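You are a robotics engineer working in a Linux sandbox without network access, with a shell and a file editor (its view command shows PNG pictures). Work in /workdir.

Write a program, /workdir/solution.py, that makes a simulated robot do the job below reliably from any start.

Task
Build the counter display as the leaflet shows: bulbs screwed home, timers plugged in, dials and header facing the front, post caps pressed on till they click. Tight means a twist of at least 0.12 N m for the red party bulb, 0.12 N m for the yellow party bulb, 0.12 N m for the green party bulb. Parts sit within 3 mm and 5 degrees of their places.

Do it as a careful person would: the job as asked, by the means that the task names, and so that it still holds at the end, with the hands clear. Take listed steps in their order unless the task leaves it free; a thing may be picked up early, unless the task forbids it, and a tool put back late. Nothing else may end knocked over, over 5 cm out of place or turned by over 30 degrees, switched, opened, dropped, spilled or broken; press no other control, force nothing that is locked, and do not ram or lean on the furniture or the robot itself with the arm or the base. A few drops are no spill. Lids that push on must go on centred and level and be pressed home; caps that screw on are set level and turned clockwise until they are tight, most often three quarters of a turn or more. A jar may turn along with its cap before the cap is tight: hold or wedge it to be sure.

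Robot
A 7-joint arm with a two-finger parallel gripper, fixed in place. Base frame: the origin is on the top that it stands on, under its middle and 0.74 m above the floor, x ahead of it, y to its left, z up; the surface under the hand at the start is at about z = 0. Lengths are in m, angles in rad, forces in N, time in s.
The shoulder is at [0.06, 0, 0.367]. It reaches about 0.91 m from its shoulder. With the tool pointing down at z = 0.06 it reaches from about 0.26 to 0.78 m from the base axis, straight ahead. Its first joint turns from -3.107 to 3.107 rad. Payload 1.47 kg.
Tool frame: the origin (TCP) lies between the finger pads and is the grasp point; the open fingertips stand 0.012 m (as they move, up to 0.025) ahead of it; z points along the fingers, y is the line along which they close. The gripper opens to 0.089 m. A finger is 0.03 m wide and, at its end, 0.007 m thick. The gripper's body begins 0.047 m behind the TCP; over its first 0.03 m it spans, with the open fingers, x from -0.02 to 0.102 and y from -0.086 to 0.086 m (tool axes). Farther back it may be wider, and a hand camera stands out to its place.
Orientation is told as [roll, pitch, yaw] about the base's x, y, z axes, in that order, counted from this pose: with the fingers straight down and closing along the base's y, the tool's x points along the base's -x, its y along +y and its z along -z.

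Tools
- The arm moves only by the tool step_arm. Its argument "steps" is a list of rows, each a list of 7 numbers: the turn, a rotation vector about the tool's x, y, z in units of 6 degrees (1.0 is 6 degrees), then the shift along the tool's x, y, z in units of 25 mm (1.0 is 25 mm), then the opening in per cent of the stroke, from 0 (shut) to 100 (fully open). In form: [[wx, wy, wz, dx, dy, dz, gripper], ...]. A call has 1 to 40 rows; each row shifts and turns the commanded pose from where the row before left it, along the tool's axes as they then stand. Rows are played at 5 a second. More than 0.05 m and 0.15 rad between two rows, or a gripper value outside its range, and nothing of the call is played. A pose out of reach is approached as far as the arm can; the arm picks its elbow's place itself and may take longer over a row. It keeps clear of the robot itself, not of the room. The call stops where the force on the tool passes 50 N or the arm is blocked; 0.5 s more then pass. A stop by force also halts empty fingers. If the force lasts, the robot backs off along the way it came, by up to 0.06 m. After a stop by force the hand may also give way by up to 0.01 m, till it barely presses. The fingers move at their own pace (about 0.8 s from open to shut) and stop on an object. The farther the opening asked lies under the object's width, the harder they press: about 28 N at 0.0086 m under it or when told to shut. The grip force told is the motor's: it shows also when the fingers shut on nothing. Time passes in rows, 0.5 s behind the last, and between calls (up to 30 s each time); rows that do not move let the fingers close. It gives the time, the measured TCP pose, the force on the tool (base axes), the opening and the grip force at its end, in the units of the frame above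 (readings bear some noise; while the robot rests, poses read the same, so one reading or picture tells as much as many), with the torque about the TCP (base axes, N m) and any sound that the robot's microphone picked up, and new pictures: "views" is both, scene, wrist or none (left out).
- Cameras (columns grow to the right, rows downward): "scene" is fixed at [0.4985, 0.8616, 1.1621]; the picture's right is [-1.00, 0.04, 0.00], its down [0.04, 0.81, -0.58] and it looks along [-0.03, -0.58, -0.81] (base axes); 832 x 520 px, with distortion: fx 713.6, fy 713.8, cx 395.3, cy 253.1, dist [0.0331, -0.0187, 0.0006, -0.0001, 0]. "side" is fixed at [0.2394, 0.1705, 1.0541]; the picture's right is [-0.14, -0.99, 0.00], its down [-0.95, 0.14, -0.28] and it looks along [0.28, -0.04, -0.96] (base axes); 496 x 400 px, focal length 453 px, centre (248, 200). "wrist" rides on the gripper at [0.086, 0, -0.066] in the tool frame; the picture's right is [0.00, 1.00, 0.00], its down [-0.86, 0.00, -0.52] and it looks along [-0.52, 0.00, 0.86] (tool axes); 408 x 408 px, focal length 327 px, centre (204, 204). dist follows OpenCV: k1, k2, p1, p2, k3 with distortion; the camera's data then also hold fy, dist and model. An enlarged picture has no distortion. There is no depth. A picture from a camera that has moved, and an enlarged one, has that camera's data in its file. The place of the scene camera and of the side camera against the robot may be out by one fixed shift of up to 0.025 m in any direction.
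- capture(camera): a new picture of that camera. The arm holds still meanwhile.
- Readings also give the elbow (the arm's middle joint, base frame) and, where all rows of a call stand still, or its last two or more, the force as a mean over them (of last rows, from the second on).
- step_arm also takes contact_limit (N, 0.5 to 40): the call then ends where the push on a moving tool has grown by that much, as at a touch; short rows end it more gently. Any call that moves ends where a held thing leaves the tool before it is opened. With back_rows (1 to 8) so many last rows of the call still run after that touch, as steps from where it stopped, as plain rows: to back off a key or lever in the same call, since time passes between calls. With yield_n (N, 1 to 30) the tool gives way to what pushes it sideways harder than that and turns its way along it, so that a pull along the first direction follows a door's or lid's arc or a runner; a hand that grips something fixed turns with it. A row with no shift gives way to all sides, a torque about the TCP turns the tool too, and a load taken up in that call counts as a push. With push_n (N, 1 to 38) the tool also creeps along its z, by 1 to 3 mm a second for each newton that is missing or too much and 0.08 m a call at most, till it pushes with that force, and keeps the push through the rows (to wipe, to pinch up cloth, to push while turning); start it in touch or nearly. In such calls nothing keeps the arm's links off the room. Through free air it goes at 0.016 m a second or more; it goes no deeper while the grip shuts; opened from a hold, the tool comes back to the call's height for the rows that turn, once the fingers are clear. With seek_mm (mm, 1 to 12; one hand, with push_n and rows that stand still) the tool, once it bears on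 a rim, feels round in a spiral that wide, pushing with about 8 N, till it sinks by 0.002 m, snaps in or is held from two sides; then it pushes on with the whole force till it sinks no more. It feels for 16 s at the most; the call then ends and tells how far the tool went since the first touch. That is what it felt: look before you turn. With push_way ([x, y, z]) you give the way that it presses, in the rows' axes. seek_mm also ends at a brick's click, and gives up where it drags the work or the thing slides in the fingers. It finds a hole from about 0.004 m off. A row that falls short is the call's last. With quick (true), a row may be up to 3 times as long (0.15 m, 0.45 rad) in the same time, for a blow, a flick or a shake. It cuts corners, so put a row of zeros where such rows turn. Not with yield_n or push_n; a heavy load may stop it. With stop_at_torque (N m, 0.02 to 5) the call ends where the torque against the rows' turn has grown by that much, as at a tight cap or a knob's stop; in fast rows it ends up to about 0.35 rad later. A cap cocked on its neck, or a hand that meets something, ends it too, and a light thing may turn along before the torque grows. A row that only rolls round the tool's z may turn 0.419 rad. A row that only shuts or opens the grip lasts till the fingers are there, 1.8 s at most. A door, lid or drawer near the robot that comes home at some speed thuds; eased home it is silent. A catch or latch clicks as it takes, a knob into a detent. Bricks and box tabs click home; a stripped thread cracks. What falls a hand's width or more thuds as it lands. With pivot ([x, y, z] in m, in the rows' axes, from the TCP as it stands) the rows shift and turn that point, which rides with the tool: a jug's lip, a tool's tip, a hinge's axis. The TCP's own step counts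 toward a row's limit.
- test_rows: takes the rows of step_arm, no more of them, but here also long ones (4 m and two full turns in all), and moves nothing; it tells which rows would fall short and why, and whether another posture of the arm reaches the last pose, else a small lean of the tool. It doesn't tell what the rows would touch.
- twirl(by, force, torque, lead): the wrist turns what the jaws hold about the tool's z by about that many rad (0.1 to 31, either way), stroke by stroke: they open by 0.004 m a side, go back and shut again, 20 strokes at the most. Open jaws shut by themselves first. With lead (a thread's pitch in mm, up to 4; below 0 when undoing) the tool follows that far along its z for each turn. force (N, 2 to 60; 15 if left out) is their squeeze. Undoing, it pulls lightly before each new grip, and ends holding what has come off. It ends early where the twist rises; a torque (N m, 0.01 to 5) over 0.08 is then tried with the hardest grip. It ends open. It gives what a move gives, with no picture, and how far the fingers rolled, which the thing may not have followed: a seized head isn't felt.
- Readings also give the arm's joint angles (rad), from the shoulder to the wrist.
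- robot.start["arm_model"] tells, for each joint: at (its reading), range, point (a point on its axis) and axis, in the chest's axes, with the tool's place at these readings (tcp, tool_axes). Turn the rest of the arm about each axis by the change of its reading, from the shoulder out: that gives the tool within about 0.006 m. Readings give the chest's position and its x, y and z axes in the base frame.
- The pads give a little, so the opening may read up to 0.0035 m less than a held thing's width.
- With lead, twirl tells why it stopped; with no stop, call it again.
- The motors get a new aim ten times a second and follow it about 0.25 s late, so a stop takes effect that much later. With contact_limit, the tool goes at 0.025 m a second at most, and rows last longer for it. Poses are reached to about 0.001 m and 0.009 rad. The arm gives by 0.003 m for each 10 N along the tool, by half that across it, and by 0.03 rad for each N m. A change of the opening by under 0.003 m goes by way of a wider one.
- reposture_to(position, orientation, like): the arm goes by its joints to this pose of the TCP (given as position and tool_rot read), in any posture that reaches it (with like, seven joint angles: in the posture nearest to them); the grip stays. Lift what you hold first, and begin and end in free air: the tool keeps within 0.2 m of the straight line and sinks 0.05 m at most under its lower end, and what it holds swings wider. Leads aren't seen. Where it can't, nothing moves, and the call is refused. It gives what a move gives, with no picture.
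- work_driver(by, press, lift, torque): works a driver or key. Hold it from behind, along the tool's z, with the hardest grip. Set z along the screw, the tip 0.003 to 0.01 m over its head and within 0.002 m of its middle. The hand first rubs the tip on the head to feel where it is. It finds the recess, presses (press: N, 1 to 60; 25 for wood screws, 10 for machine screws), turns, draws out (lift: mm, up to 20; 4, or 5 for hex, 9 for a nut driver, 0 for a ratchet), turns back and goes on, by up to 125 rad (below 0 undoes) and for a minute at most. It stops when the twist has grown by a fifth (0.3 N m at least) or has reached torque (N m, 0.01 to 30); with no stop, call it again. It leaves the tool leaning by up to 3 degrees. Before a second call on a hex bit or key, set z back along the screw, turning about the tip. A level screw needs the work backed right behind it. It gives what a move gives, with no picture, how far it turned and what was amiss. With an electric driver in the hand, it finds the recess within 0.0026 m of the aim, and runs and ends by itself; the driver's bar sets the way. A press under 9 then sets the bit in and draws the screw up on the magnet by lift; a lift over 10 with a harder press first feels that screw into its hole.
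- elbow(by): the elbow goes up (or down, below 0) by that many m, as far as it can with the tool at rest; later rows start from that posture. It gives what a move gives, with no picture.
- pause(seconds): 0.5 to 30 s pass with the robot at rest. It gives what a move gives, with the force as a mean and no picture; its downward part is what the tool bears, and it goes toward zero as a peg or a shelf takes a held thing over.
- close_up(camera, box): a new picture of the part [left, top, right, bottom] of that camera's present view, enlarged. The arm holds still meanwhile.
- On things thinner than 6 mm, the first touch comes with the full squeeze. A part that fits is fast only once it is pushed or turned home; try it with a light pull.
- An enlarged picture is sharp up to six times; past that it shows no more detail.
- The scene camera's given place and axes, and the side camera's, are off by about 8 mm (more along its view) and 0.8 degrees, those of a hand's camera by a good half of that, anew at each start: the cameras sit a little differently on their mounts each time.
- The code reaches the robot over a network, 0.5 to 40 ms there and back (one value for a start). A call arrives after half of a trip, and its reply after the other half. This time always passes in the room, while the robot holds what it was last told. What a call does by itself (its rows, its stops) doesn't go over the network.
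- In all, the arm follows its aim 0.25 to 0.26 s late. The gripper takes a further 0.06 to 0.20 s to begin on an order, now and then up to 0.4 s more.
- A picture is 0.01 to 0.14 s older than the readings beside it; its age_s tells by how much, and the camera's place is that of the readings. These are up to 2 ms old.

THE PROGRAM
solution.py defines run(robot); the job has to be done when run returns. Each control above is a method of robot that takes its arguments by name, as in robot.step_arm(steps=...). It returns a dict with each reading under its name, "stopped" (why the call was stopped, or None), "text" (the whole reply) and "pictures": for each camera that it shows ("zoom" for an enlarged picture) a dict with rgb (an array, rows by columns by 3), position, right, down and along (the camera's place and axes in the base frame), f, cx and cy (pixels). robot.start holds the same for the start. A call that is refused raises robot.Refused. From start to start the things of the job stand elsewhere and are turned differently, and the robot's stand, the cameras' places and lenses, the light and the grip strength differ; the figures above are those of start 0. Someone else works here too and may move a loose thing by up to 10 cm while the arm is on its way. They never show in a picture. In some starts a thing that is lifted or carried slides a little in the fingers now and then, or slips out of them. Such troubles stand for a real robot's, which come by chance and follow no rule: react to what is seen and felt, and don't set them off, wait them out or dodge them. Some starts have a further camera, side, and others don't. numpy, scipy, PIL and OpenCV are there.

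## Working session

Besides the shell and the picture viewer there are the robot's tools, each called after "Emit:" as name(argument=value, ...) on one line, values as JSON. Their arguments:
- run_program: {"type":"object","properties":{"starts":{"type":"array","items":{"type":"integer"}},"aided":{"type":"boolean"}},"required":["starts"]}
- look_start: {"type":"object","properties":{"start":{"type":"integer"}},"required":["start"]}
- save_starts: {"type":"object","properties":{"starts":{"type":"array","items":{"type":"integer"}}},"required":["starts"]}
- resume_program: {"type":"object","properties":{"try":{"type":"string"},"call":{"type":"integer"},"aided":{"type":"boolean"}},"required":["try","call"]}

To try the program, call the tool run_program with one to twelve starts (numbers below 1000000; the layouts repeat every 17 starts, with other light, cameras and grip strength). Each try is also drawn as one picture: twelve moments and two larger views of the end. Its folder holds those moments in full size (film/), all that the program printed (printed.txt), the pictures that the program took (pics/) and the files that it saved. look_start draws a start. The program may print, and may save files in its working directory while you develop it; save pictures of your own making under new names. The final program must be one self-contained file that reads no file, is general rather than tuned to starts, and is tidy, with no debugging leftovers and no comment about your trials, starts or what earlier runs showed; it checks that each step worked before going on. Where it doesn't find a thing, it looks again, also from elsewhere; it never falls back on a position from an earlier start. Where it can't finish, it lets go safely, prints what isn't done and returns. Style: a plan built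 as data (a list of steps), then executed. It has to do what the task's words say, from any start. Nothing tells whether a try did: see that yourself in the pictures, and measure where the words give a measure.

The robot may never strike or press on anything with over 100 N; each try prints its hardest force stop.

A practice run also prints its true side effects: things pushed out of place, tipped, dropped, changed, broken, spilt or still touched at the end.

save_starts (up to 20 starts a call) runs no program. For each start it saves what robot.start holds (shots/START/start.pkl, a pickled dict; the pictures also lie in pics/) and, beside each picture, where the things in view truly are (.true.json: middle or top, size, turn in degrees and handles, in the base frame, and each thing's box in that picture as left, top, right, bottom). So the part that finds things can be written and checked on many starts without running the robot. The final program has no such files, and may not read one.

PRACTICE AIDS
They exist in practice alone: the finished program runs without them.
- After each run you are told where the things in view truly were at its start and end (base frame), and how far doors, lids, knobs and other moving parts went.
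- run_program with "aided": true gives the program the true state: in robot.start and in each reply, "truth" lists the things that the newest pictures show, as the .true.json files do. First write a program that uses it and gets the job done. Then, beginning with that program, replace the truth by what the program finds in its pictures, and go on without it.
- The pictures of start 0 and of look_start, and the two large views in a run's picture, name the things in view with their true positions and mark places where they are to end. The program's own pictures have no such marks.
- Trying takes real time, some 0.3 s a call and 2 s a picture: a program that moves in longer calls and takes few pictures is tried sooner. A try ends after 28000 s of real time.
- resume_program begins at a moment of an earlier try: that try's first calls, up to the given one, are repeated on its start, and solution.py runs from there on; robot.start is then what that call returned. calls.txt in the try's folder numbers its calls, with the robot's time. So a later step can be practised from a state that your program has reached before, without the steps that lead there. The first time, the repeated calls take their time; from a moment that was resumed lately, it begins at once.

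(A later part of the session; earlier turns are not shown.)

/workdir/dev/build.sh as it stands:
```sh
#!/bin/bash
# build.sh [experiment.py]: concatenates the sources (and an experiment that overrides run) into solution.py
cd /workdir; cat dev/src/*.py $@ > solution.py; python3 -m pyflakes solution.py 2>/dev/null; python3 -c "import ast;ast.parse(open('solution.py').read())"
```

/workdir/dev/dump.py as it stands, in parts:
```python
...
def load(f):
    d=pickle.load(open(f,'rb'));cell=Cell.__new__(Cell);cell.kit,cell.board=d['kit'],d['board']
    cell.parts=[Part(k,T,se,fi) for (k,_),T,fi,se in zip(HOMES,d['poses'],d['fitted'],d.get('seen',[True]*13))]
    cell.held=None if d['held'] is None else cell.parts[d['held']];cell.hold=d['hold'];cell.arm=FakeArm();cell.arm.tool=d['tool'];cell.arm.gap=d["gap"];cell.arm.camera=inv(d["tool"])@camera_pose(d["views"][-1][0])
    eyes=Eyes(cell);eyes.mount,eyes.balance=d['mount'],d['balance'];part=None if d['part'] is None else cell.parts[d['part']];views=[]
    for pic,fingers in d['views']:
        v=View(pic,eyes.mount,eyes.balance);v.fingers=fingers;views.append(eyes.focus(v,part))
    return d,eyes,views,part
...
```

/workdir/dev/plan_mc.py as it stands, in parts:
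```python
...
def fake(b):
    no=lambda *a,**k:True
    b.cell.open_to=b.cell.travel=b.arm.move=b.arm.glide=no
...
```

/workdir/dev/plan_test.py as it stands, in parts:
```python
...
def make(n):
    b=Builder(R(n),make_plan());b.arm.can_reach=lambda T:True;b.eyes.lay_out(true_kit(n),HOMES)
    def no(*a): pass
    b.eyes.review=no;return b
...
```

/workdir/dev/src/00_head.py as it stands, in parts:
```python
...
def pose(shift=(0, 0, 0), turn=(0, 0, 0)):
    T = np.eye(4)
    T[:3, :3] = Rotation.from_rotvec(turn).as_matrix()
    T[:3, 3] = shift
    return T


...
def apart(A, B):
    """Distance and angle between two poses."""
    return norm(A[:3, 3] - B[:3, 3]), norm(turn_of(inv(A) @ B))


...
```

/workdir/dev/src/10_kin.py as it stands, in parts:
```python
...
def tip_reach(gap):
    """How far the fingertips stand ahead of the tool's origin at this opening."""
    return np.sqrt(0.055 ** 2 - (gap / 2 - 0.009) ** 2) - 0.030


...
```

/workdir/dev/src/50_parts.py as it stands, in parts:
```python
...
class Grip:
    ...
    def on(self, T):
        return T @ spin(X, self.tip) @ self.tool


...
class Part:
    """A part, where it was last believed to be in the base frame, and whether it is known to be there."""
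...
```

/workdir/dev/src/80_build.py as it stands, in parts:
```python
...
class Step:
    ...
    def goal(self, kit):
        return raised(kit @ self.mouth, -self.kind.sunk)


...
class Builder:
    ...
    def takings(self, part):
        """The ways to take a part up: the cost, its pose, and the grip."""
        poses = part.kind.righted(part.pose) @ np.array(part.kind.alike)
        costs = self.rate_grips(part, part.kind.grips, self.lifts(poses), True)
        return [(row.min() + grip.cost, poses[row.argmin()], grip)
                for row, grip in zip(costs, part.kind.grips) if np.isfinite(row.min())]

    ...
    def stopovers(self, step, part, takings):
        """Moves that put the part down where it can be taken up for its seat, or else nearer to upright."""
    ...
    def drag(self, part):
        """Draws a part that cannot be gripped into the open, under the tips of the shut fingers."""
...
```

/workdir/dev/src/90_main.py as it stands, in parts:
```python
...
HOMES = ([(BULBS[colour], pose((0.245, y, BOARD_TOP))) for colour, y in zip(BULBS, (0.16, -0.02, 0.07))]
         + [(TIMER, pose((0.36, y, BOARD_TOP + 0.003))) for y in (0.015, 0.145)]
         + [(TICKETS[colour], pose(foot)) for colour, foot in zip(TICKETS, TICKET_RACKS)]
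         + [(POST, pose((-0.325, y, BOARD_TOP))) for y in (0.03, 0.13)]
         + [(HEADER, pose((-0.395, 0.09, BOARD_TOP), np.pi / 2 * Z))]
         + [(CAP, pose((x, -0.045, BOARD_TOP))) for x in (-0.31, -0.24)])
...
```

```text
truly, at the end (base frame, m): grooved post middle [0.322, 0.441, 0.124], turned -90.0 degrees; grooved post middle [0.366, 0.286, 0.017], turned 1.0 degrees; header board middle [0.346, 0.715, 0.074], turned 0.0 degrees; red price ticket middle [0.19, 0.392, 0.053], turned -90.0 degrees; yellow price ticket middle [0.19, 0.321, 0.053], turned -90.0 degrees; green price ticket middle [0.19, 0.249, 0.053], turned -90.0 degrees; post cap middle [0.211, 0.63, 0.018], turned -90.0 degrees; post cap middle [0.211, 0.56, 0.018], turned -90.0 degrees; red party bulb middle [0.261, 0.393, 0.083], turned -139.0 degrees; yellow party bulb middle [0.261, 0.321, 0.083], turned -86.0 degrees; green party bulb middle [0.261, 0.249, 0.083], turned -57.0 degrees; dial timer middle [0.234, 0.173, 0.066], turned -90.0 degrees; dial timer middle [0.234, 0.469, 0.066], turned -90.0 degrees; display plinth middle [0.256, 0.321, 0.04], turned -90.0 degrees; display kit board middle [0.326, 0.32, 0.019], turned -90.0 degrees; display leaflet middle [0.596, 0.32, 0.133], turned -90.0 degrees
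                                                                                                                                                                                                                                                                                                                                                                                                                                                                                                                                                                                                                                                                                                                                                                                                                                                                                                                                                                                                                                                                                                                                                                                                                                                                                                                                                                                                                                                                                                                                                                                                                                                                                                                                                                                                                                                                                                                                                                                                                                                                                                                                                                                                                                                                                                                                                                                                                                              NOT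 DONE ['stand up the right post', 'slide in the header', 'press on the left cap', 'press on the right cap'] [] calls 555 real 820 cpu 188 pics 120

start 242: the program ran to its end; ended at 654 s after 403 calls; force stops 0; side effects: none; picture: runs/061_start242/film.png
truly, at the start (base frame, m): grooved post middle [0.286, 0.445, 0.098], turned -90.0 degrees; grooved post middle [0.386, 0.445, 0.098], turned -90.0 degrees; header board middle [0.346, 0.515, 0.074], turned 0.0 degrees; red price ticket middle [0.371, 0.365, 0.027], turned -90.0 degrees; yellow price ticket middle [0.441, 0.365, 0.027], turned -90.0 degrees; green price ticket middle [0.301, 0.365, 0.027], turned -90.0 degrees; post cap middle [0.218, 0.443, 0.018], turned 75.0 degrees; post cap middle [0.22, 0.342, 0.018], turned -111.0 degrees; red party bulb middle [0.416, -0.125, 0.048], turned -90.0 degrees; yellow party bulb middle [0.236, -0.125, 0.048], turned -90.0 degrees; green party bulb middle [0.326, -0.125, 0.048], turned -90.0 degrees; dial timer middle [0.271, -0.24, 0.04], turned -90.0 degrees; dial timer middle [0.39, -0.213, 0.036], turned 171.0 degrees; display leaflet middle [0.597, 0.118, 0.133], turned -90.0 degrees; display kit board middle [0.326, 0.12, 0.019], turned -90.0 degrees; display plinth middle [0.256, 0.12, 0.04], turned -90.0 degrees
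truly, at the end (base frame, m): grooved post middle [0.321, 0.24, 0.124], turned -90.0 degrees; grooved post middle [0.321, 0.0, 0.124], turned 90.0 degrees; header board middle [0.395, 0.36, 0.024], turned -3.0 degrees; red price ticket middle [0.189, 0.192, 0.053], turned -90.0 degrees; yellow price ticket middle [0.189, 0.12, 0.053], turned -90.0 degrees; green price ticket middle [0.189, 0.048, 0.053], turned -91.0 degrees; post cap middle [0.218, 0.443, 0.018], turned 75.0 degrees; post cap middle [0.22, 0.342, 0.018], turned -111.0 degrees; red party bulb middle [0.26, 0.192, 0.083], turned -28.0 degrees; yellow party bulb middle [0.26, 0.12, 0.083], turned -27.0 degrees; green party bulb middle [0.26, 0.048, 0.083], turned -59.0 degrees; dial timer middle [0.233, 0.269, 0.066], turned -90.0 degrees; dial timer middle [0.233, -0.029, 0.066], turned -90.0 degrees; shipping label middle [0.243, 0.665, 0.075], turned -90.0 degrees; label feeder middle [0.269, 0.665, 0.038], turned -90.0 degrees; display plinth middle [0.255, 0.12, 0.04], turned -90.0 degrees
                                                                                                                                                                                                                                                                                                                                                                                                                                                                                                                                                                                                                                                                                                                                                                                                                                                                                                                                                                                                                                                                                                                                                                                                                                                                                                                                                                       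                                                                                                                                                                                                                                                                                                                                                                                                                                                                                                                                                                                                                                                                                                                                                                                                                                                                                                                                                                                                                                                      NOT DONE ['slide in the header', 'press on the left cap', 'press on the right cap'] ['Done(array([-240.,  140.,   24.]), -3.0, 79)'] calls 403 real 527 cpu 54 pics 66

start 243: the program ran to its end; ended at 865 s after 523 calls; force stops 0; side effects: none; picture: runs/061_start243/film.png
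truly, at the start (base frame, m): grooved post middle [0.694, 0.289, 0.098], turned -135.0 degrees; grooved post middle [0.764, 0.218, 0.098], turned -135.0 degrees; header board middle [0.786, 0.296, 0.074], turned -45.0 degrees; red price ticket middle [0.697, 0.172, 0.027], turned -135.0 degrees; yellow price ticket middle [0.747, 0.123, 0.027], turned -135.0 degrees; green price ticket middle [0.648, 0.222, 0.027], turned -135.0 degrees; post cap middle [0.63, 0.332, 0.018], turned -135.0 degrees; post cap middle [0.581, 0.282, 0.018], turned -135.0 degrees; red party bulb middle [0.372, -0.225, 0.048], turned -149.0 degrees; yellow party bulb middle [0.255, -0.079, 0.048], turned -135.0 degrees; green party bulb middle [0.319, -0.142, 0.048], turned -135.0 degrees; dial timer middle [0.199, -0.185, 0.04], turned -135.0 degrees; dial timer middle [0.291, -0.277, 0.04], turned -135.0 degrees; display plinth middle [0.443, 0.081, 0.04], turned -135.0 degrees; display kit board middle [0.492, 0.031, 0.019], turned -135.0 degrees; display leaflet middle [0.683, -0.16, 0.133], turned -135.0 degrees
truly, at the end (base frame, m): grooved post middle [0.573, 0.118, 0.124], turned -135.0 degrees; grooved post middle [0.405, -0.051, 0.124], turned 45.0 degrees; header board middle [0.626, 0.139, 0.064], turned -99.0 degrees; red price ticket middle [0.447, 0.178, 0.053], turned -135.0 degrees; yellow price ticket middle [0.396, 0.127, 0.053], turned -135.0 degrees; green price ticket middle [0.345, 0.077, 0.053], turned -135.0 degrees; post cap middle [0.63, 0.332, 0.018], turned -135.0 degrees; post cap middle [0.581, 0.282, 0.018], turned -135.0 degrees; red party bulb middle [0.497, 0.128, 0.083], turned -81.0 degrees; yellow party bulb middle [0.446, 0.077, 0.083],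 turned -103.0 degrees; green party bulb middle [0.395, 0.026, 0.083], turned -104.0 degrees; dial timer middle [0.323, -0.008, 0.066], turned -135.0 degrees; dial timer middle [0.533, 0.201, 0.066], turned -135.0 degrees; display plinth middle [0.443, 0.081, 0.04], turned -135.0 degrees; display kit board middle [0.492, 0.031, 0.019], turned -135.0 degrees; display leaflet middle [0.683, -0.16, 0.133], turned -135.0 degrees
                                                                                                                                                                                                                                                                                                                                                                                                                                                                                                                                                                                                                                                                                                                                                                                                                                                                                                                                                                                                                                                                                                                                                                                                                                                                                                                                                                                                                                                                                                                                                                                                                                                                                                                                                                                                                                                                                                                                                                                                                                                   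                                                                                                                                                                                                                                                                                                                                                                       NOT DONE ['slide in the header', 'press on the left cap', 'press on the right cap'] ['Done(array([-171.,   88.,   64.]), -99.0, 34)'] calls 523 real 701 cpu 117 pics 101

start 244: the program ran to its end; ended at 638 s after 395 calls; force stops 0; side effects: none; picture: runs/061_start244/film.png
truly, at the start (base frame, m): grooved post middle [0.658, 0.254, 0.098], turned -135.0 degrees; grooved post middle [0.729, 0.183, 0.098], turned -135.0 degrees; header board middle [0.75, 0.261, 0.074], turned -45.0 degrees; red price ticket middle [0.662, 0.137, 0.027], turned -135.0 degrees; yellow price ticket middle [0.711, 0.088, 0.027], turned -135.0 degrees; green price ticket middle [0.612, 0.187, 0.027], turned -135.0 degrees; post cap middle [0.595, 0.296, 0.018], turned -135.0 degrees; post cap middle [0.545, 0.233, 0.018], turned -40.0 degrees; red party bulb middle [0.347, -0.241, 0.048], turned -135.0 degrees; yellow party bulb middle [0.22, -0.114, 0.048], turned -135.0 degrees; green party bulb middle [0.284, -0.178, 0.048], turned -135.0 degrees; dial timer middle [0.163, -0.22, 0.04], turned -135.0 degrees; dial timer middle [0.264, -0.314, 0.04], turned 11.0 degrees; display leaflet middle [0.647, -0.195, 0.133], turned -135.0 degrees; display kit board middle [0.457, -0.004, 0.019], turned -135.0 degrees; display plinth middle [0.407, 0.045, 0.04], turned -135.0 degrees
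truly, at the end (base frame, m): grooved post middle [0.538, 0.083, 0.124], turned -135.0 degrees; grooved post middle [0.369, -0.087, 0.124], turned 45.0 degrees; header board middle [0.653, 0.154, 0.026], turned -64.0 degrees; red price ticket middle [0.411, 0.142, 0.053], turned -135.0 degrees; yellow price ticket middle [0.36, 0.091, 0.053], turned -135.0 degrees; green price ticket middle [0.309, 0.04, 0.053], turned -135.0 degrees; post cap middle [0.595, 0.296, 0.018], turned -135.0 degrees; post cap middle [0.545, 0.232, 0.018], turned -40.0 degrees; red party bulb middle [0.461, 0.092, 0.083], turned -86.0 degrees; yellow party bulb middle [0.41, 0.041, 0.083], turned -103.0 degrees; green party bulb middle [0.36, -0.01, 0.083], turned -102.0 degrees; dial timer middle [0.287, -0.045, 0.066], turned -135.0 degrees; dial timer middle [0.496, 0.165, 0.066], turned -135.0 degrees; display plinth middle [0.407, 0.045, 0.04], turned -135.0 degrees; display kit board middle [0.457, -0.005, 0.019], turned -135.0 degrees; display leaflet middle [0.647, -0.195, 0.133], turned -135.0 degrees
                                                                                                                                                                                                                                                                                                                                                                                                                                                                                                                                                                                                                                                                                                                                                                                                                                                                                                                                                                                                                                                                                                                                                                                                                                                                                                                                          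                                                                                                                                                                                                                                                                                                                                                                                                                                                                                                                                                                                                                                                                                                                                                                                                                                                                                                                                                                                                                                                                                  NOT DONE ['slide in the header', 'press on the left cap', 'press on the right cap'] ['Done(array([-251.,   96.,   26.]), -64.0, 95)'] calls 395 real 499 cpu 52 pics 64

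start 245: the program ran to its end; ended at 632 s after 391 calls; force stops 0; side effects: none; picture: runs/061_start245/film.png
truly, at the start (base frame, m): grooved post middle [0.286, 0.145, 0.098], turned -90.0 degrees; grooved post middle [0.386, 0.145, 0.098], turned -90.0 degrees; header board middle [0.346, 0.215, 0.074], turned 0.0 degrees; red price ticket middle [0.371, 0.065, 0.027], turned -90.0 degrees; yellow price ticket middle [0.441, 0.065, 0.027], turned -90.0 degrees; green price ticket middle [0.301, 0.065, 0.027], turned -90.0 degrees; post cap middle [0.211, 0.13, 0.018], turned -90.0 degrees; post cap middle [0.211, 0.06, 0.018], turned -90.0 degrees; red party bulb middle [0.416, -0.425, 0.048], turned -90.0 degrees; yellow party bulb middle [0.254, -0.442, 0.048], turned -141.0 degrees; green party bulb middle [0.326, -0.425, 0.048], turned -90.0 degrees; dial timer middle [0.271, -0.54, 0.04], turned -90.0 degrees; dial timer middle [0.401, -0.54, 0.04], turned -90.0 degrees; display plinth middle [0.256, -0.18, 0.04], turned -90.0 degrees; display kit board middle [0.326, -0.18, 0.019], turned -90.0 degrees; display leaflet middle [0.596, -0.18, 0.133], turned -90.0 degrees
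truly, at the end (base frame, m): grooved post middle [0.322, -0.3, 0.124], turned 90.0 degrees; grooved post middle [0.322, -0.06, 0.124], turned -90.0 degrees; header board middle [0.406, 0.203, 0.038], turned 3.0 degrees; red price ticket middle [0.19, -0.108, 0.053], turned -90.0 degrees; yellow price ticket middle [0.19, -0.179, 0.053], turned -90.0 degrees; green price ticket middle [0.19, -0.251, 0.053], turned -90.0 degrees; post cap middle [0.211, 0.13, 0.018], turned -90.0 degrees; post cap middle [0.211, 0.06, 0.018], turned -90.0 degrees; red party bulb middle [0.261, -0.108, 0.083], turned -57.0 degrees; yellow party bulb middle [0.261, -0.18, 0.083], turned -124.0 degrees; green party bulb middle [0.261, -0.252, 0.083], turned -89.0 degrees; dial timer middle [0.234, -0.031, 0.066], turned -90.0 degrees; dial timer middle [0.234, -0.329, 0.066], turned -90.0 degrees; shipping label middle [0.243, 0.365, 0.075], turned -90.0 degrees; label feeder middle [0.269, 0.365, 0.038], turned -90.0 degrees
                                                                                                                                                                                                                                                                                                                                                                                                                                                                                                                                                                                                                                                                                                                                                                                                                                                                                                                                                                                                                                                                                                                                                                                                                                                                                                                                                                                                                              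                                                                                                                                                                                                                                                                                                                                                                                                                                                                                                                                                                                                                                                                                                                                                                                                                                                                                                                                                                                                NOT DONE ['slide in the header', 'press on the left cap', 'press on the right cap'] ['Done(array([-383.,  149.,   38.]), 3.0, 92)'] calls 391 real 493 cpu 55 pics 66

start 246: the program ran to its end; ended at 896 s after 550 calls; force stops 0; side effects: none; picture: runs/061_start246/film.png
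truly, at the start (base frame, m): grooved post middle [0.694, 0.289, 0.098], turned -135.0 degrees; grooved post middle [0.764, 0.218, 0.098], turned -135.0 degrees; header board middle [0.786, 0.296, 0.074], turned -45.0 degrees; red price ticket middle [0.697, 0.172, 0.027], turned -135.0 degrees; yellow price ticket middle [0.747, 0.123, 0.027], turned -135.0 degrees; green price ticket middle [0.648, 0.222, 0.027], turned -135.0 degrees; post cap middle [0.63, 0.331, 0.018], turned -135.0 degrees; post cap middle [0.581, 0.282, 0.018], turned -135.0 degrees; red party bulb middle [0.407, -0.209, 0.048], turned -111.0 degrees; yellow party bulb middle [0.277, -0.079, 0.048], turned 17.0 degrees; green party bulb middle [0.319, -0.142, 0.048], turned -135.0 degrees; dial timer middle [0.196, -0.193, 0.038], turned -50.0 degrees; dial timer middle [0.291, -0.277, 0.04], turned -135.0 degrees; display plinth middle [0.443, 0.081, 0.04], turned -135.0 degrees
truly, at the end (base frame, m): grooved post middle [0.573, 0.12, 0.124], turned -135.0 degrees; grooved post middle [0.404, -0.051, 0.124], turned 45.0 degrees; header board middle [0.681, 0.209, 0.034], turned -84.0 degrees; red price ticket middle [0.445, 0.179, 0.053], turned -135.0 degrees; yellow price ticket middle [0.394, 0.127, 0.053], turned -135.0 degrees; green price ticket middle [0.343, 0.076, 0.053], turned -135.0 degrees; post cap middle [0.63, 0.332, 0.018], turned -135.0 degrees; post cap middle [0.58, 0.282, 0.018], turned -135.0 degrees; red party bulb middle [0.496, 0.129, 0.083], turned -42.0 degrees; yellow party bulb middle [0.445, 0.078, 0.083], turned 60.0 degrees; green party bulb middle [0.395, 0.026, 0.083], turned -97.0 degrees; dial timer middle [0.323, -0.008, 0.066], turned -135.0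 degrees; dial timer middle [0.531, 0.203, 0.066], turned -135.0 degrees; shipping label middle [0.819, 0.475, 0.075], turned -135.0 degrees; label feeder middle [0.837, 0.457, 0.038], turned -135.0 degrees; display plinth middle [0.442, 0.081, 0.04], turned -135.0 degrees
                                                                                                                                                                                                                                                                                                                                                                                                                                                                                                                                                                                                                                                                                                                                                                                                                                                                                                                                                                                                                                                                                                                                                                                                                                                                                                                                                                                                                                                                                                                                                                                                                                                                                                                                                                                                                                                                                                                                                                                                                                                                                                                                                                                                              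                                                                                                                                                                                                             NOT DONE ['slide in the header', 'press on the left cap', 'press on the right cap'] ['Done(array([-260.,   78.,   34.]), -84.0, 84)'] calls 550 real 709 cpu 94 pics 108

start 248: the program ran to its end; ended at 653 s after 403 calls; force stops 0; side effects: none; picture: runs/061_start248/film.png
truly, at the start (base frame, m): grooved post middle [0.658, 0.254, 0.098], turned -135.0 degrees; grooved post middle [0.729, 0.183, 0.098], turned -135.0 degrees; header board middle [0.75, 0.261, 0.074], turned -45.0 degrees; red price ticket middle [0.662, 0.137, 0.027], turned -135.0 degrees; yellow price ticket middle [0.711, 0.088, 0.027], turned -135.0 degrees; green price ticket middle [0.612, 0.187, 0.027], turned -135.0 degrees; post cap middle [0.595, 0.296, 0.018], turned -135.0 degrees; post cap middle [0.545, 0.247, 0.018], turned -135.0 degrees; red party bulb middle [0.365, -0.244, 0.048], turned 103.0 degrees; yellow party bulb middle [0.22, -0.114, 0.048], turned -135.0 degrees; green party bulb middle [0.284, -0.178, 0.048], turned -135.0 degrees; dial timer middle [0.163, -0.22, 0.04], turned -135.0 degrees; dial timer middle [0.267, -0.315, 0.04], turned -167.0 degrees; display plinth middle [0.407, 0.045, 0.04], turned -135.0 degrees
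truly, at the end (base frame, m): grooved post middle [0.537, 0.084, 0.124], turned -135.0 degrees; grooved post middle [0.368, -0.086, 0.124], turned 45.0 degrees; header board middle [0.52, 0.032, 0.073], turned -134.0 degrees; red price ticket middle [0.41, 0.143, 0.053], turned -135.0 degrees; yellow price ticket middle [0.359, 0.092, 0.053], turned -135.0 degrees; green price ticket middle [0.308, 0.041, 0.053], turned -135.0 degrees; post cap middle [0.595, 0.296, 0.018], turned -135.0 degrees; post cap middle [0.545, 0.247, 0.018], turned -135.0 degrees; red party bulb middle [0.461, 0.093, 0.083], turned 127.0 degrees; yellow party bulb middle [0.41, 0.042, 0.083], turned -103.0 degrees; green party bulb middle [0.359, -0.009, 0.083], turned -103.0 degrees; dial timer middle [0.287, -0.043, 0.066], turned -135.0 degrees; dial timer middle [0.496, 0.166, 0.066], turned -135.0 degrees; display plinth middle [0.406, 0.045, 0.04], turned -135.0 degrees; display kit board middle [0.457, -0.004, 0.019], turned -135.0 degrees; display leaflet middle [0.647, -0.195, 0.133], turned -135.0 degrees
                                                                                                                                                                                                                                                                                                                                                                                                                                                                                                                                                                                                                                                                                                                                                                                                                                                                                                                                                                                                                                                                                                                                                                                                                                                                                                                                      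                                                                                                                                                                                                                                                                                                                                                                                                                                                                                                                                                                                                                                                                                                                                                                                                                                                                                                                                                                                                                                                                                        NOT DONE ['slide in the header', 'press on the left cap', 'press on the right cap'] ['Done(array([-71.,  90.,  73.]), -134.0, 13)'] calls 403 real 509 cpu 57 pics 68

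start 250: the program ran to its end; ended at 2061 s after 1501 calls; force stops 0; side effects: disp ticket2 is still touched; picture: runs/061_start250/film.png
truly, at the start (base frame, m): grooved post middle [0.286, 0.645, 0.098], turned -90.0 degrees; grooved post middle [0.386, 0.645, 0.098], turned -90.0 degrees; header board middle [0.346, 0.715, 0.074], turned 0.0 degrees; red price ticket middle [0.371, 0.565, 0.027], turned -90.0 degrees; yellow price ticket middle [0.441, 0.565, 0.027], turned -90.0 degrees; green price ticket middle [0.301, 0.565, 0.027], turned -90.0 degrees; post cap middle [0.211, 0.63, 0.018], turned -90.0 degrees; post cap middle [0.211, 0.56, 0.018], turned -90.0 degrees; red party bulb middle [0.416, 0.075, 0.048], turned -90.0 degrees; yellow party bulb middle [0.236, 0.075, 0.048], turned -90.0 degrees; green party bulb middle [0.326, 0.075, 0.048], turned -90.0 degrees; dial timer middle [0.281, 0.001, 0.035], turned 117.0 degrees; dial timer middle [0.41, -0.028, 0.04], turned 103.0 degrees; display plinth middle [0.256, 0.32, 0.04], turned -90.0 degrees; display kit board middle [0.326, 0.32, 0.019], turned -90.0 degrees; display leaflet middle [0.596, 0.32, 0.133], turned -90.0 degrees
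truly, at the end (base frame, m): grooved post middle [0.286, 0.645, 0.098], turned -90.0 degrees; grooved post middle [0.386, 0.645, 0.098], turned -90.0 degrees; header board middle [0.346, 0.715, 0.074], turned 0.0 degrees; red price ticket middle [0.19, 0.392, 0.053], turned 90.0 degrees; yellow price ticket middle [0.281, 0.434, 0.053], turned -94.0 degrees; green price ticket middle [0.415, 0.36, 0.051], turned -60.0 degrees; post cap middle [0.211, 0.63, 0.018], turned -90.0 degrees; post cap middle [0.211, 0.56, 0.018], turned -90.0 degrees; red party bulb middle [0.261, 0.392, 0.083], turned -27.0 degrees; yellow party bulb middle [0.261, 0.32, 0.083], turned -57.0 degrees; green party bulb middle [0.261, 0.248, 0.083], turned -54.0 degrees; dial timer middle [0.234, 0.172, 0.066], turned -90.0 degrees; dial timer middle [0.234, 0.469, 0.066], turned -90.0 degrees; display kit board middle [0.326, 0.32, 0.019], turned -90.0 degrees; display plinth middle [0.256, 0.32, 0.04], turned -90.0 degrees; display leaflet middle [0.596, 0.32, 0.133], turned -90.0 degrees
                                                                                                                                                                                                                                                                                                                                                                                                                                                                                                                                                                                                                                                                                                                                                                                                                                                                                                                                                                                                                                                                                                                                                                                                                                                                                                                                                                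                                                                                                                                                                                                                                                                                                                                                                                                                                                                                                                                                                                                                                                                                                                                                                                                                                                                                                                                                                              NOT DONE ['slot in the yellow ticket', 'slot in the green ticket', 'stand up the left post', 'stand up the right post', 'slide in the header', 'press on the left cap', 'press on the right cap'] ['Runaway()'] calls 1501 real 1562 cpu 257 pics 268

start 252: the program ran to its end; ended at 666 s after 424 calls; force stops 0; side effects: none; picture: runs/061_start252/film.png
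truly, at the start (base frame, m): grooved post middle [0.286, 0.345, 0.098], turned -90.0 degrees; grooved post middle [0.386, 0.345, 0.098], turned -90.0 degrees; header board middle [0.346, 0.415, 0.074], turned 0.0 degrees; red price ticket middle [0.371, 0.265, 0.027], turned -90.0 degrees; yellow price ticket middle [0.441, 0.265, 0.027], turned -90.0 degrees; green price ticket middle [0.301, 0.265, 0.027], turned -90.0 degrees; post cap middle [0.231, 0.336, 0.018], turned -117.0 degrees; post cap middle [0.211, 0.26, 0.018], turned -90.0 degrees; red party bulb middle [0.432, -0.241, 0.048], turned 42.0 degrees; yellow party bulb middle [0.236, -0.225, 0.048], turned -90.0 degrees; green party bulb middle [0.312, -0.244, 0.048], turned 47.0 degrees; dial timer middle [0.271, -0.34, 0.04], turned -90.0 degrees; dial timer middle [0.401, -0.34, 0.04], turned -90.0 degrees; display leaflet middle [0.596, 0.02, 0.133], turned -90.0 degrees; display kit board middle [0.326, 0.02, 0.019], turned -90.0 degrees; display plinth middle [0.256, 0.02, 0.04], turned -90.0 degrees
truly, at the end (base frame, m): grooved post middle [0.32, 0.139, 0.124], turned -90.0 degrees; grooved post middle [0.322, -0.099, 0.124], turned 90.0 degrees; header board middle [0.371, 0.134, 0.069], turned -56.0 degrees; red price ticket middle [0.189, 0.092, 0.053], turned 90.0 degrees; yellow price ticket middle [0.19, 0.02, 0.053], turned -90.0 degrees; green price ticket middle [0.19, -0.052, 0.053], turned -90.0 degrees; post cap middle [0.231, 0.336, 0.018], turned -117.0 degrees; post cap middle [0.211, 0.26, 0.018], turned -90.0 degrees; red party bulb middle [0.26, 0.092, 0.083], turned 99.0 degrees; yellow party bulb middle [0.261, 0.02, 0.083], turned -27.0 degrees; green party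 bulb middle [0.261, -0.052, 0.083], turned 55.0 degrees; dial timer middle [0.235, -0.128, 0.066], turned -90.0 degrees; dial timer middle [0.233, 0.169, 0.066], turned -90.0 degrees; display leaflet middle [0.596, 0.02, 0.133], turned -90.0 degrees; display kit board middle [0.326, 0.02, 0.019], turned -90.0 degrees; display plinth middle [0.256, 0.02, 0.04], turned -90.0 degrees
                                                                                                                                                                                                                                                                                                                                                                                                                                                                                                                                                                                                                                                                                                                                                                                                                                                                                                                                                                                                                                                                                                                                                                                                                                                                                                                                                                                                                                                                                                                                                                                                                                                                                                                                                                                                                                                                                                                                                                                                                                                                                               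                                                                                                                                                                                                                                                                                                                             NOT DONE ['slide in the header', 'press on the left cap', 'press on the right cap'] ['Done(array([-114.,  114.,   69.]), -56.0, 25)'] calls 424 real 530 cpu 58 pics 71

start 254: the program ran to its end; ended at 750 s after 460 calls; force stops 0; side effects: none; picture: runs/061_start254/film.png
truly, at the start (base frame, m): grooved post middle [0.694, 0.289, 0.098], turned -135.0 degrees; grooved post middle [0.764, 0.218, 0.098], turned -135.0 degrees; header board middle [0.786, 0.296, 0.074], turned -45.0 degrees; red price ticket middle [0.697, 0.172, 0.027], turned -135.0 degrees; yellow price ticket middle [0.747, 0.123, 0.027], turned -135.0 degrees; green price ticket middle [0.648, 0.222, 0.027], turned -135.0 degrees; post cap middle [0.654, 0.33, 0.018], turned -10.0 degrees; post cap middle [0.581, 0.282, 0.018], turned -135.0 degrees; red party bulb middle [0.383, -0.206, 0.048], turned -135.0 degrees; yellow party bulb middle [0.27, -0.062, 0.048], turned -60.0 degrees; green party bulb middle [0.319, -0.142, 0.048], turned -135.0 degrees; dial timer middle [0.199, -0.185, 0.04], turned -135.0 degrees; dial timer middle [0.306, -0.267, 0.04], turned -138.0 degrees; display plinth middle [0.443, 0.081, 0.04], turned -135.0 degrees; display kit board middle [0.492, 0.031, 0.019], turned -135.0 degrees
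truly, at the end (base frame, m): grooved post middle [0.574, 0.118, 0.124], turned -135.0 degrees; grooved post middle [0.404, -0.051, 0.124], turned 45.0 degrees; header board middle [0.707, 0.249, 0.034], turned -48.0 degrees; red price ticket middle [0.446, 0.178, 0.053], turned -135.0 degrees; yellow price ticket middle [0.395, 0.127, 0.053], turned -135.0 degrees; green price ticket middle [0.345, 0.076, 0.053], turned -135.0 degrees; post cap middle [0.654, 0.33, 0.018], turned -10.0 degrees; post cap middle [0.578, 0.28, 0.018], turned -139.0 degrees; red party bulb middle [0.497, 0.128, 0.083], turned -73.0 degrees; yellow party bulb middle [0.446, 0.077, 0.083], turned -29.0 degrees; green party bulb middle [0.395, 0.026, 0.083], turned -104.0 degrees; dial timer middle [0.322, -0.008, 0.066], turned -135.0 degrees; dial timer middle [0.532, 0.201, 0.066], turned -135.0 degrees; shipping label middle [0.819, 0.475, 0.075], turned -135.0 degrees; label feeder middle [0.837, 0.457, 0.038], turned -135.0 degrees; display plinth middle [0.442, 0.08, 0.04], turned -135.0 degrees
                                                                                                                                                                                                                                                                                                                                                                                                                                                                                                                                                                                                                                                                                                                                                                                                                                                                                                                                                                                                                                                                                                                                                                                                                                                                                                                                                  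                                                                                                                                                                                                                                                                                                                                                                                                                                                                                                                                                                                                                                                                                                                                                                                                                                                                                                                                                                                                                                                                         NOT DONE ['slide in the header', 'press on the left cap', 'press on the right cap'] ['Done(array([-307.,   68.,   34.]), -48.0, 102)'] calls 460 real 577 cpu 81 pics 81
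```

```bash
cd /workdir; sed -n '/== stand up the right post/,$p' runs/061_start241/printed.txt | cut -c1-190 | head -50; echo ------; sed -n '/== slot in the yellow/,$p' runs/061_start250/printed.txt | grep -v "^ spot\|^ find\|touch\|plinth" | cut -c1-170 | head -75
```

```text
== stand up the right post call 398 t=661
 choose 400  lean 12 seat 12 roll 0 w 16 
 spot 404 grooved post True err [-1.7 -0.  -0.6] yaw -1 tilt 0.3/0 sup 0.88 n 72
  ~heard 409 step_arm thud
  ~stopped 409 step_arm stopped in row 12: the held thing left the tool; the commanded pose is now the measured one
  ~moved 409 step_arm t=678 grooved post [-325.  128.  187.] -> [-275.  240.   19.] yaw -90.0 96.0 tilt 96 tcp [-162.  147.  322.]
stand up the right post: the part has left the fingers
 spot 412 grooved post False err [-40.6  71.  -27.6] yaw -72 tilt 8.9/0 sup 0.17 n 15
 study 412 - 418 grooved post True at [-268.  191.   35.] views 3 err [-1.3  0.1 -1.1] yaw 158 tilt 95.5/96 sup 0.76 n 214 cpu 8
 find 412 grooved post True err [-1.3  0.1 -1.1] yaw 158 tilt 95.5/96 cpu 8.2
 choose 420  lean 24 seat 115 roll 0 w 16 stopover [-128.  160.   17.] tilt 89
 spot 423 grooved post True err [-0.8  3.5 -1. ] yaw 158 tilt 95.5/96 sup 0.71 n 65
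  ~slide 431 close_up grooved post [-0.9 -0.2  2.7] tilt 91
 hold 430 foot shift [ 1.7  1.9 -2.1] turn [-0.1 20.   0. ] err [ -6.    2.7 -27.5] yaw 89 tilt 110.5/91 sup 0.32 n 24
  ~slide 432 step_arm grooved post [ 1.2  0.  -2.6] tilt 75
  ~moved 434 step_arm t=726 grooved post [-41. 155.  57.] -> [-36. 156.  17.] yaw 0.0 0.0 tilt 90 tcp [-129.  156.   53.]
 choose 438  lean 4 seat 90 roll 0 w 16 stopover [-217.  204.   17.] tilt 89
 spot 443 grooved post False err [-0.5  1.7 -6.6] yaw 86 tilt 94.3/90 sup 0.50 n 46
 spot 443 grooved post False err [-0.5  1.7 -6.6] yaw 86 tilt 94.3/90 sup 0.50 n 46
 study 443 - 449 grooved post True at [-63. 158.  35.] views 3 err [-0.9  0.2  0. ] yaw -90 tilt 90.0/90 sup 0.76 n 212 cpu 9
 find 443 grooved post True err [-0.9  0.2  0. ] yaw -90 tilt 90.0/90 cpu 8.9
 choose 451  lean 30 seat 60 roll 0 w 16 
 spot 454 grooved post True err [-1.1 -0.  -0. ] yaw 82 tilt 90.0/90 sup 0.77 n 54
  ~moved 455 step_arm t=760 grooved post [-36. 156.  17.] -> [ 35. 111.  17.] yaw 0.0 1.0 tilt 90 tcp [ 37. 155.  41.]
 spot 461 grooved post False err [-72.  45.  -0.] yaw 81 tilt 90.0/90 sup 0.03 n 3
 spot 461 grooved post False err [-72.  45.  -0.] yaw 81 tilt 90.0/90 sup 0.03 n 3
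 study 461 - 467 grooved post True at [ 38. 111.  35.] views 3 err [-0.6 -0.1  0. ] yaw 90 tilt 90.0/90 sup 0.62 n 227 cpu 8
 find 461 grooved post True err [-0.6 -0.1  0. ] yaw 90 tilt 90.0/90 cpu 8.7
stand up the right post: the fingers did not close on the part
 spot 469 grooved post False err [-0.6 -0.1  0. ] yaw 90 tilt 90.0/90 sup 0.45 n 54
 spot 469 grooved post False err [-0.6 -0.1  0. ] yaw 90 tilt 90.0/90 sup 0.45 n 54
 study 469 - 475 grooved post True at [ 30. 118.  35.] views 3 err [-2.  -0.2  0. ] yaw -90 tilt 90.0/90 sup 0.62 n 174 cpu 7
 find 469 grooved post True err [-2.  -0.2  0. ] yaw -90 tilt 90.0/90 cpu 7.5
stand up the right post: there is no way to take hold of it
 spot 477 grooved post False err [-2.  -0.2  0. ] yaw -90 tilt 90.0/90 sup 0.72 n 66
 spot 477 grooved post False err [-2.  -0.2  0. ] yaw -90 tilt 90.0/90 sup 0.72 n 66
 study 477 - 483 grooved post False at [ 46. 118.  35.] views 3 err [-2.  -0.2  0. ] yaw -90 tilt 90.0/90 sup 0.63 n 176 cpu 8
 find 477 grooved post False err [-2.  -0.2  0. ] yaw -90 tilt 90.0/90 cpu 8.3
 spot 485 grooved post True err [-1.4  0.3  0. ] yaw -19 tilt 90.0/90 sup 0.59 n 54
 study 491 - 497 grooved post True at [  3. 163.  17.] views 3 err [-2.1  0.7  0. ] yaw 180 tilt 90.0/90 sup 0.68 n 191 cpu 8
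stand up the right post: there is no way to take hold of it
== stand up the right post call 497 t=847
 spot 499 grooved post True err [-0.7 -1.5 -0. ] yaw 180 tilt 90.0/90 sup 0.61 n 56
 study 505 - 511 grooved post True at [  4. 160.  17.] views 3 err [-1.9  0.7  0. ] yaw -90 tilt 90.0/90 sup 0.70 n 197 cpu 9
stand up the right post: there is no way to take hold of it
 spot 513 grooved post True err [-1.3  0.3 -0. ] yaw 120 tilt 90.0/90 sup 0.61 n 56
 study 519 - 525 grooved post False at [  4. 162.  17.] views 3 err [-31.3  52.2  -0. ] yaw 120 tilt 90.0/90 sup 0.00 n 0 cpu 9
stand up the right post: there is no way to take hold of it
 spot 527 grooved post False err [-31.3  52.2  -0. ] yaw 120 tilt 90.0/90 sup 0.00 n 0
 study 527 - 533 grooved post True at [ 33. 121.  35.] views 3 err [-1.6  0.5  0. ] yaw -90 tilt 90.0/90 sup 0.71 n 201 cpu 8
------
== slot in the yellow ticket call 298 t=509
 choose 303  lean 0 seat 0 roll 0 w 3 
  ~heard 312 step_arm thud
  ~moved 312 step_arm t=532 yellow price ticket [-245.  186.  117.] -> [-114.   23.   53.] yaw -89.0 -94.0 tilt 0 tcp [-107.   -0.  192.]
DROP 312 at [-97.  -0. 146.]
slot in the yellow ticket: by hand
 study 316 - 322 yellow price ticket True at [-109.   50.   35.] views 2 err [-0.2  1.1 -0. ] yaw 0 tilt 0.0/0 sup 0.94 n 102 cpu 4
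 study 332 - 335 yellow price ticket False at [-62.  55.  53.] views 1 err [51.5 32.1 -0. ] yaw 0 tilt 1.6/0 sup 0.00 n 0 cpu 1
slot in the yellow ticket: there is no way to take hold of it
 study 337 - 344 yellow price ticket True at [-122.    5.   35.] views 2 err [-0.2  1.4 -0. ] yaw 0 tilt 0.0/0 sup 0.98 n 130 cpu 4
 study 354 - 359 yellow price ticket True at [-62.  55.  53.] views 2 err [-0.4  1.2 -0. ] yaw 0 tilt 0.0/0 sup 0.95 n 117 cpu 4
slot in the yellow ticket: there is no way to take hold of it
 study 370 - 373 yellow price ticket False at [-63.  55.  53.] views 1 err [51.4 31.  -0. ] yaw 0 tilt 1.8/0 sup 0.00 n 0 cpu 1
slot in the yellow ticket: there is no way to take hold of it
== slot in the green ticket call 373 t=654
 choose 378  lean 9 seat 9 roll 0 w 50 
  ~heard 387 step_arm thud
  ~moved 387 step_arm t=671 green price ticket [-244.   45.  167.] -> [-214.   81.   11.] yaw -90.0 145.0 tilt 90 tcp [-165.   27.  204.]
DROP 387 at [-165.   26.  165.]
slot in the green ticket: by hand
 study 391 - 396 green price ticket True at [-207.  106.   35.] views 2 err [ 0.   0.9 -0.5] yaw -180 tilt 90.0/90 sup 0.94 n 130 cpu 3
 choose 398  lean 15 seat 75 roll 0 w 50 stopover [-140.  142.   11.] tilt 89
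 hold 411 foot shift [ 0.   0.2 -0.6] turn [-0.1  1.1  0. ] err [0.  1.1 0.3] yaw -180 tilt 90.7/90 sup 0.95 n 128
 choose 418  lean 0 seat 90 roll 0 w 50 stopover [-140.  142.   11.] tilt 89
 hold 428 foot shift [0.7 0.1 0.8] turn [-0.   0.9  0.1] err [ 0.5  1.2 -0.2] yaw 180 tilt 90.7/90 sup 0.87 n 156
 choose 435  lean 0 seat 90 roll 0 w 50 stopover [-149.  144.   11.] tilt 89
 hold 445 foot shift [0.6 0.1 0.7] turn [-0.   1.   0.1] err [ 0.1  0.6 -0.1] yaw 180 tilt 91.1/90 sup 0.81 n 142
 choose 452  lean 0 seat 90 roll 0 w 50 stopover [-149.  144.   11.] tilt 89
 hold 462 foot shift [ 0.7  0.2 -0.1] turn [-0.1  0.8  0.1] err [-0.3  0.6  0.8] yaw -180 tilt 90.9/90 sup 0.95 n 154
 choose 469  lean 0 seat 90 roll 0 w 50 stopover [-156.  151.   11.] tilt 89
 hold 479 foot shift [ 0.9  0.1 -0.3] turn [ 0.1  0.5 -0.1] err [0.5 0.3 0.2] yaw -180 tilt 90.2/89 sup 0.94 n 165
 choose 486  lean 0 seat 90 roll 0 w 50 stopover [-156.  151.   11.] tilt 89
 hold 496 foot shift [0.1 0.2 0.8] turn [ 0.   0.7 -0. ] err [ 0.8  1.  -0.5] yaw 180 tilt 90.7/90 sup 0.82 n 147
 choose 503  lean 0 seat 90 roll 0 w 50 stopover [-156.  151.   11.] tilt 89
 hold 513 foot shift [ 0.1  0.2 -0.6] turn [-0.1  1.2  0.1] err [0.3 0.2 0.1] yaw 180 tilt 91.3/90 sup 0.96 n 154
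 choose 520  lean 0 seat 90 roll 0 w 50 stopover [-156.  151.   11.] tilt 89
 hold 530 foot shift [1.4 0.2 0.7] turn [ 0.   0.8 -0.1] err [0.9 1.  0.2] yaw -180 tilt 90.9/90 sup 0.85 n 145
slot in the green ticket: it does not keep still
 choose 537  lean 0 seat 90 roll 0 w 50 stopover [-156.  151.   11.] tilt 89
 hold 547 foot shift [0.4 0.1 0.4] turn [-0.   0.5 -0.1] err [-0.2  1.1  0.1] yaw -180 tilt 90.2/89 sup 0.91 n 164
 choose 554  lean 0 seat 90 roll 0 w 50 stopover [-156.  151.   11.] tilt 89
 hold 564 foot shift [ 0.5  0.2 -0.3] turn [-0.1  0.9 -0. ] err [0.2 0.5 0.1] yaw -180 tilt 90.9/90 sup 0.95 n 161
 choose 571  lean 0 seat 90 roll 0 w 50 stopover [-156.  151.   11.] tilt 89
 hold 581 foot shift [ 1.3  0.3 -0.2] turn [-0.1  1.1  0.1] err [0.  0.3 0.1] yaw -179 tilt 91.1/90 sup 0.94 n 152
 choose 588  lean 0 seat 90 roll 0 w 50 stopover [-156.  151.   11.] tilt 89
 hold 598 foot shift [-0.5  0.2  0.6] turn [-0.   0.9  0. ] err [0.2 1.1 0.3] yaw -180 tilt 91.0/90 sup 0.88 n 159
 choose 605  lean 0 seat 90 roll 0 w 50 stopover [-156.  151.   11.] tilt 89
 hold 615 foot shift [0.6 0.1 0. ] turn [-0.2  1.1 -0. ] err [-0.   1.  -0.1] yaw 180 tilt 91.1/90 sup 0.89 n 160
 choose 622  lean 0 seat 90 roll 0 w 50 stopover [-156.  151.   11.] tilt 89
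 hold 632 foot shift [0.3 0.1 0.5] turn [-0.   1.4  0. ] err [-0.6  0.9  1. ] yaw 180 tilt 91.4/90 sup 0.99 n 142
 choose 639  lean 0 seat 90 roll 0 w 50 stopover [-156.  151.   11.] tilt 89
 hold 649 foot shift [ 0.2  0.2 -0.8] turn [-0.1  1.   0. ] err [ 0.4  0.7 -0.4] yaw 180 tilt 90.9/90 sup 0.94 n 159
 choose 656  lean 0 seat 90 roll 0 w 50 stopover [-156.  151.   11.] tilt 89
 hold 666 foot shift [ 0.2  0.3 -0.3] turn [-0.1  0.9  0.1] err [ 0.1  0.5 -0.4] yaw -180 tilt 90.9/90 sup 0.91 n 147
slot in the green ticket: it does not keep still
 choose 673  lean 0 seat 90 roll 0 w 50 stopover [-156.  151.   11.] tilt 89
 hold 683 foot shift [-0.1  0.3  0.7] turn [-0.1  0.7  0.1] err [0.7 0.6 0.1] yaw -180 tilt 90.8/90 sup 0.82 n 133
 choose 690  lean 0 seat 90 roll 0 w 50 stopover [-156.  151.   11.] tilt 89
 hold 700 foot shift [ 0.8  0.2 -0.4] turn [-0.   0.9 -0. ] err [ 0.3  0.7 -0.1] yaw -180 tilt 90.9/90 sup 0.96 n 163
 choose 707  lean 0 seat 90 roll 0 w 50 stopover [-156.  151.   11.] tilt 89
 hold 717 foot shift [ 0.4  0.3 -0.3] turn [-0.   0.8 -0.1] err [0.1 0.7 0.6] yaw -180 tilt 90.9/90 sup 0.95 n 159
 choose 724  lean 0 seat 90 roll 0 w 50 stopover [-158.  160.   11.] tilt 89
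  ~moved 733 step_arm t=1096 green price ticket [-140.  160.   49.] -> [-143.  160.   11.] yaw -150.0 -179.0 tilt 90 tcp [-138.  160.   71.]
 hold 734 foot shift [0. 0. 0.] turn [0. 0. 0.] err [ 2.6  0.6 38.8] yaw 179 tilt 89.7/90 sup 0.12 n 9
  ~stopped 735 step_arm stopped in row 3: the held thing left the tool; the commanded pose is now the measured one
slot in the green ticket: the part has left the fingers
 choose 745  lean 0 seat 90 roll 0 w 50 stopover [-140.  142.   11.] tilt 89
 hold 755 foot shift [-0.1  0.3 -0. ] turn [ 0.1  0.8 -0.1] err [ 0.3  0.7 -0.2] yaw -180 tilt 89.0/90 sup 1.00 n 159
 choose 762  lean 0 seat 90 roll 0 w 50 stopover [-140.  142.   11.] tilt 89
 hold 772 foot shift [-0.8  0.4  0.6] turn [ 0.2  1.  -0.1] err [-0.3  1.2  1. ] yaw -180 tilt 88.7/90 sup 1.00 n 156
 choose 779  lean 0 seat 90 roll 0 w 50 stopover [-140.  142.   11.] tilt 89
 hold 789 foot shift [-1.6  0.3  0.5] turn [-0.1  1.   0.1] err [-0.2  0.4  0.2] yaw -180 tilt 88.9/90 sup 1.00 n 156
 choose 796  lean 0 seat 90 roll 0 w 50 stopover [-140.  142.   11.] tilt 89
 hold 806 foot shift [-1.1  0.4  1. ] turn [ 0.1  0.3 -0.1] err [-0.1  0.7  0.3] yaw -180 tilt 89.6/90 sup 0.99 n 154
 choose 813  lean 0 seat 90 roll 0 w 50 stopover [-140.  142.   11.] tilt 89
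```

```bash
cd /workdir; bash dev/build.sh; sed -n '484,493p' runs/061_start241/calls.txt; sed -n '449,454p' runs/061_start250/calls.txt; ls runs/061_start241 | grep "d04[6-9]"; ls runs/061_start250 | grep "d04[2-6]\|d03[12]" | tr '\n' ' '; cd dev; cat > t_case.py <<'E'
from plan_mc import *
def case(f):
    n=int(f.split('start')[1].split('/')[0]);b=make({0:0,1:0,5:0,8:0,9:0,16:0,6:6,10:6,11:6,2:2,4:2,3:3,12:3,13:3,15:3,7:7,14:14}[n%17]);fake(b);ST=pickle.load(open('/workdir/runs/'+f,'rb'));cell=b.cell
    cell.kit,cell.board=ST['kit'],ST['board'];cell.parts=[Part(k,T,se,fi) for (k,_),T,fi,se in zip(HOMES,ST['poses'],ST['fitted'],ST['seen'])]
    for s in b.plan:
        for p in cell.parts:
            if p.fitted and p.kind is s.kind and apart(p.pose,s.goal(cell.kit))[0]<.01: s.part,s.state=p,'done'
    p=cell.parts[ST['part']];p.seen=True
    return b,p
def kit(b,T): T=inv(b.cell.kit)@T;return '%s x%s z%s'%((1000*T[:3,3]).round(),T[:3,0].round(2),T[:3,2].round(2))
E
cat > t_tmp.py <<'E'
from t_case import *
b,p=case('061_start241/d0485_spot9.pkl');print(kit(b,p.pose));tk=b.takings(p);print(len(tk))
for c,T,g in tk[:12]: print(round(c,1),kit(b,g.on(T)))
print([round(m[0],1) for m in b.stopovers(b.plan[9],p,tk)][:40])
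b.cell.travel=lambda T:print('tool',kit(b,T@pose(tip_reach(0)*Z)))
b.eyes.study=lambda *a:0
b.drag(p);print(kit(b,p.pose))
E
OMP_NUM_THREADS=1 python t_tmp.py
```

```text
484 816.2 s step_arm
485 816.2 s capture
486 820.6 s step_arm
487 822.5 s reposture_to
488 827.5 s step_arm
489 834.2 s step_arm
490 835.5 s step_arm
491 837.2 s step_arm
492 839.1 s reposture_to
493 839.1 s capture
449 756.5 s step_arm
450 757.9 s step_arm
451 759.5 s test_rows
452 759.5 s test_rows
453 760.7 s step_arm
454 761.5 s step_arm
d0461_spot9.pkl
d0463_study9.pkl
d0469_spot9.pkl
d0471_study9.pkl
d0477_spot9.pkl
d0479_study9.pkl
d0485_spot9.pkl
d0493_study9.pkl
d0499_spot9.pkl
d0316_spot6.pkl d0319_study6.pkl d0325_spot6.pkl d0421_spot7.pkl d0428_hold7.pkl d0438_spot7.pkl d0445_hold7.pkl d0455_spot7.pkl d0462_hold7.pkl [-55. 110.  17.] x[ 0.  0. -1.] z[1.   0.01 0.  ]
0
[]
tool [ 33. 110.  65.] x[-1.  0. -0.] z[ 0.  0. -1.]
[-85. 162.  17.] x[ 0.  0. -1.] z[1.   0.01 0.  ]
```

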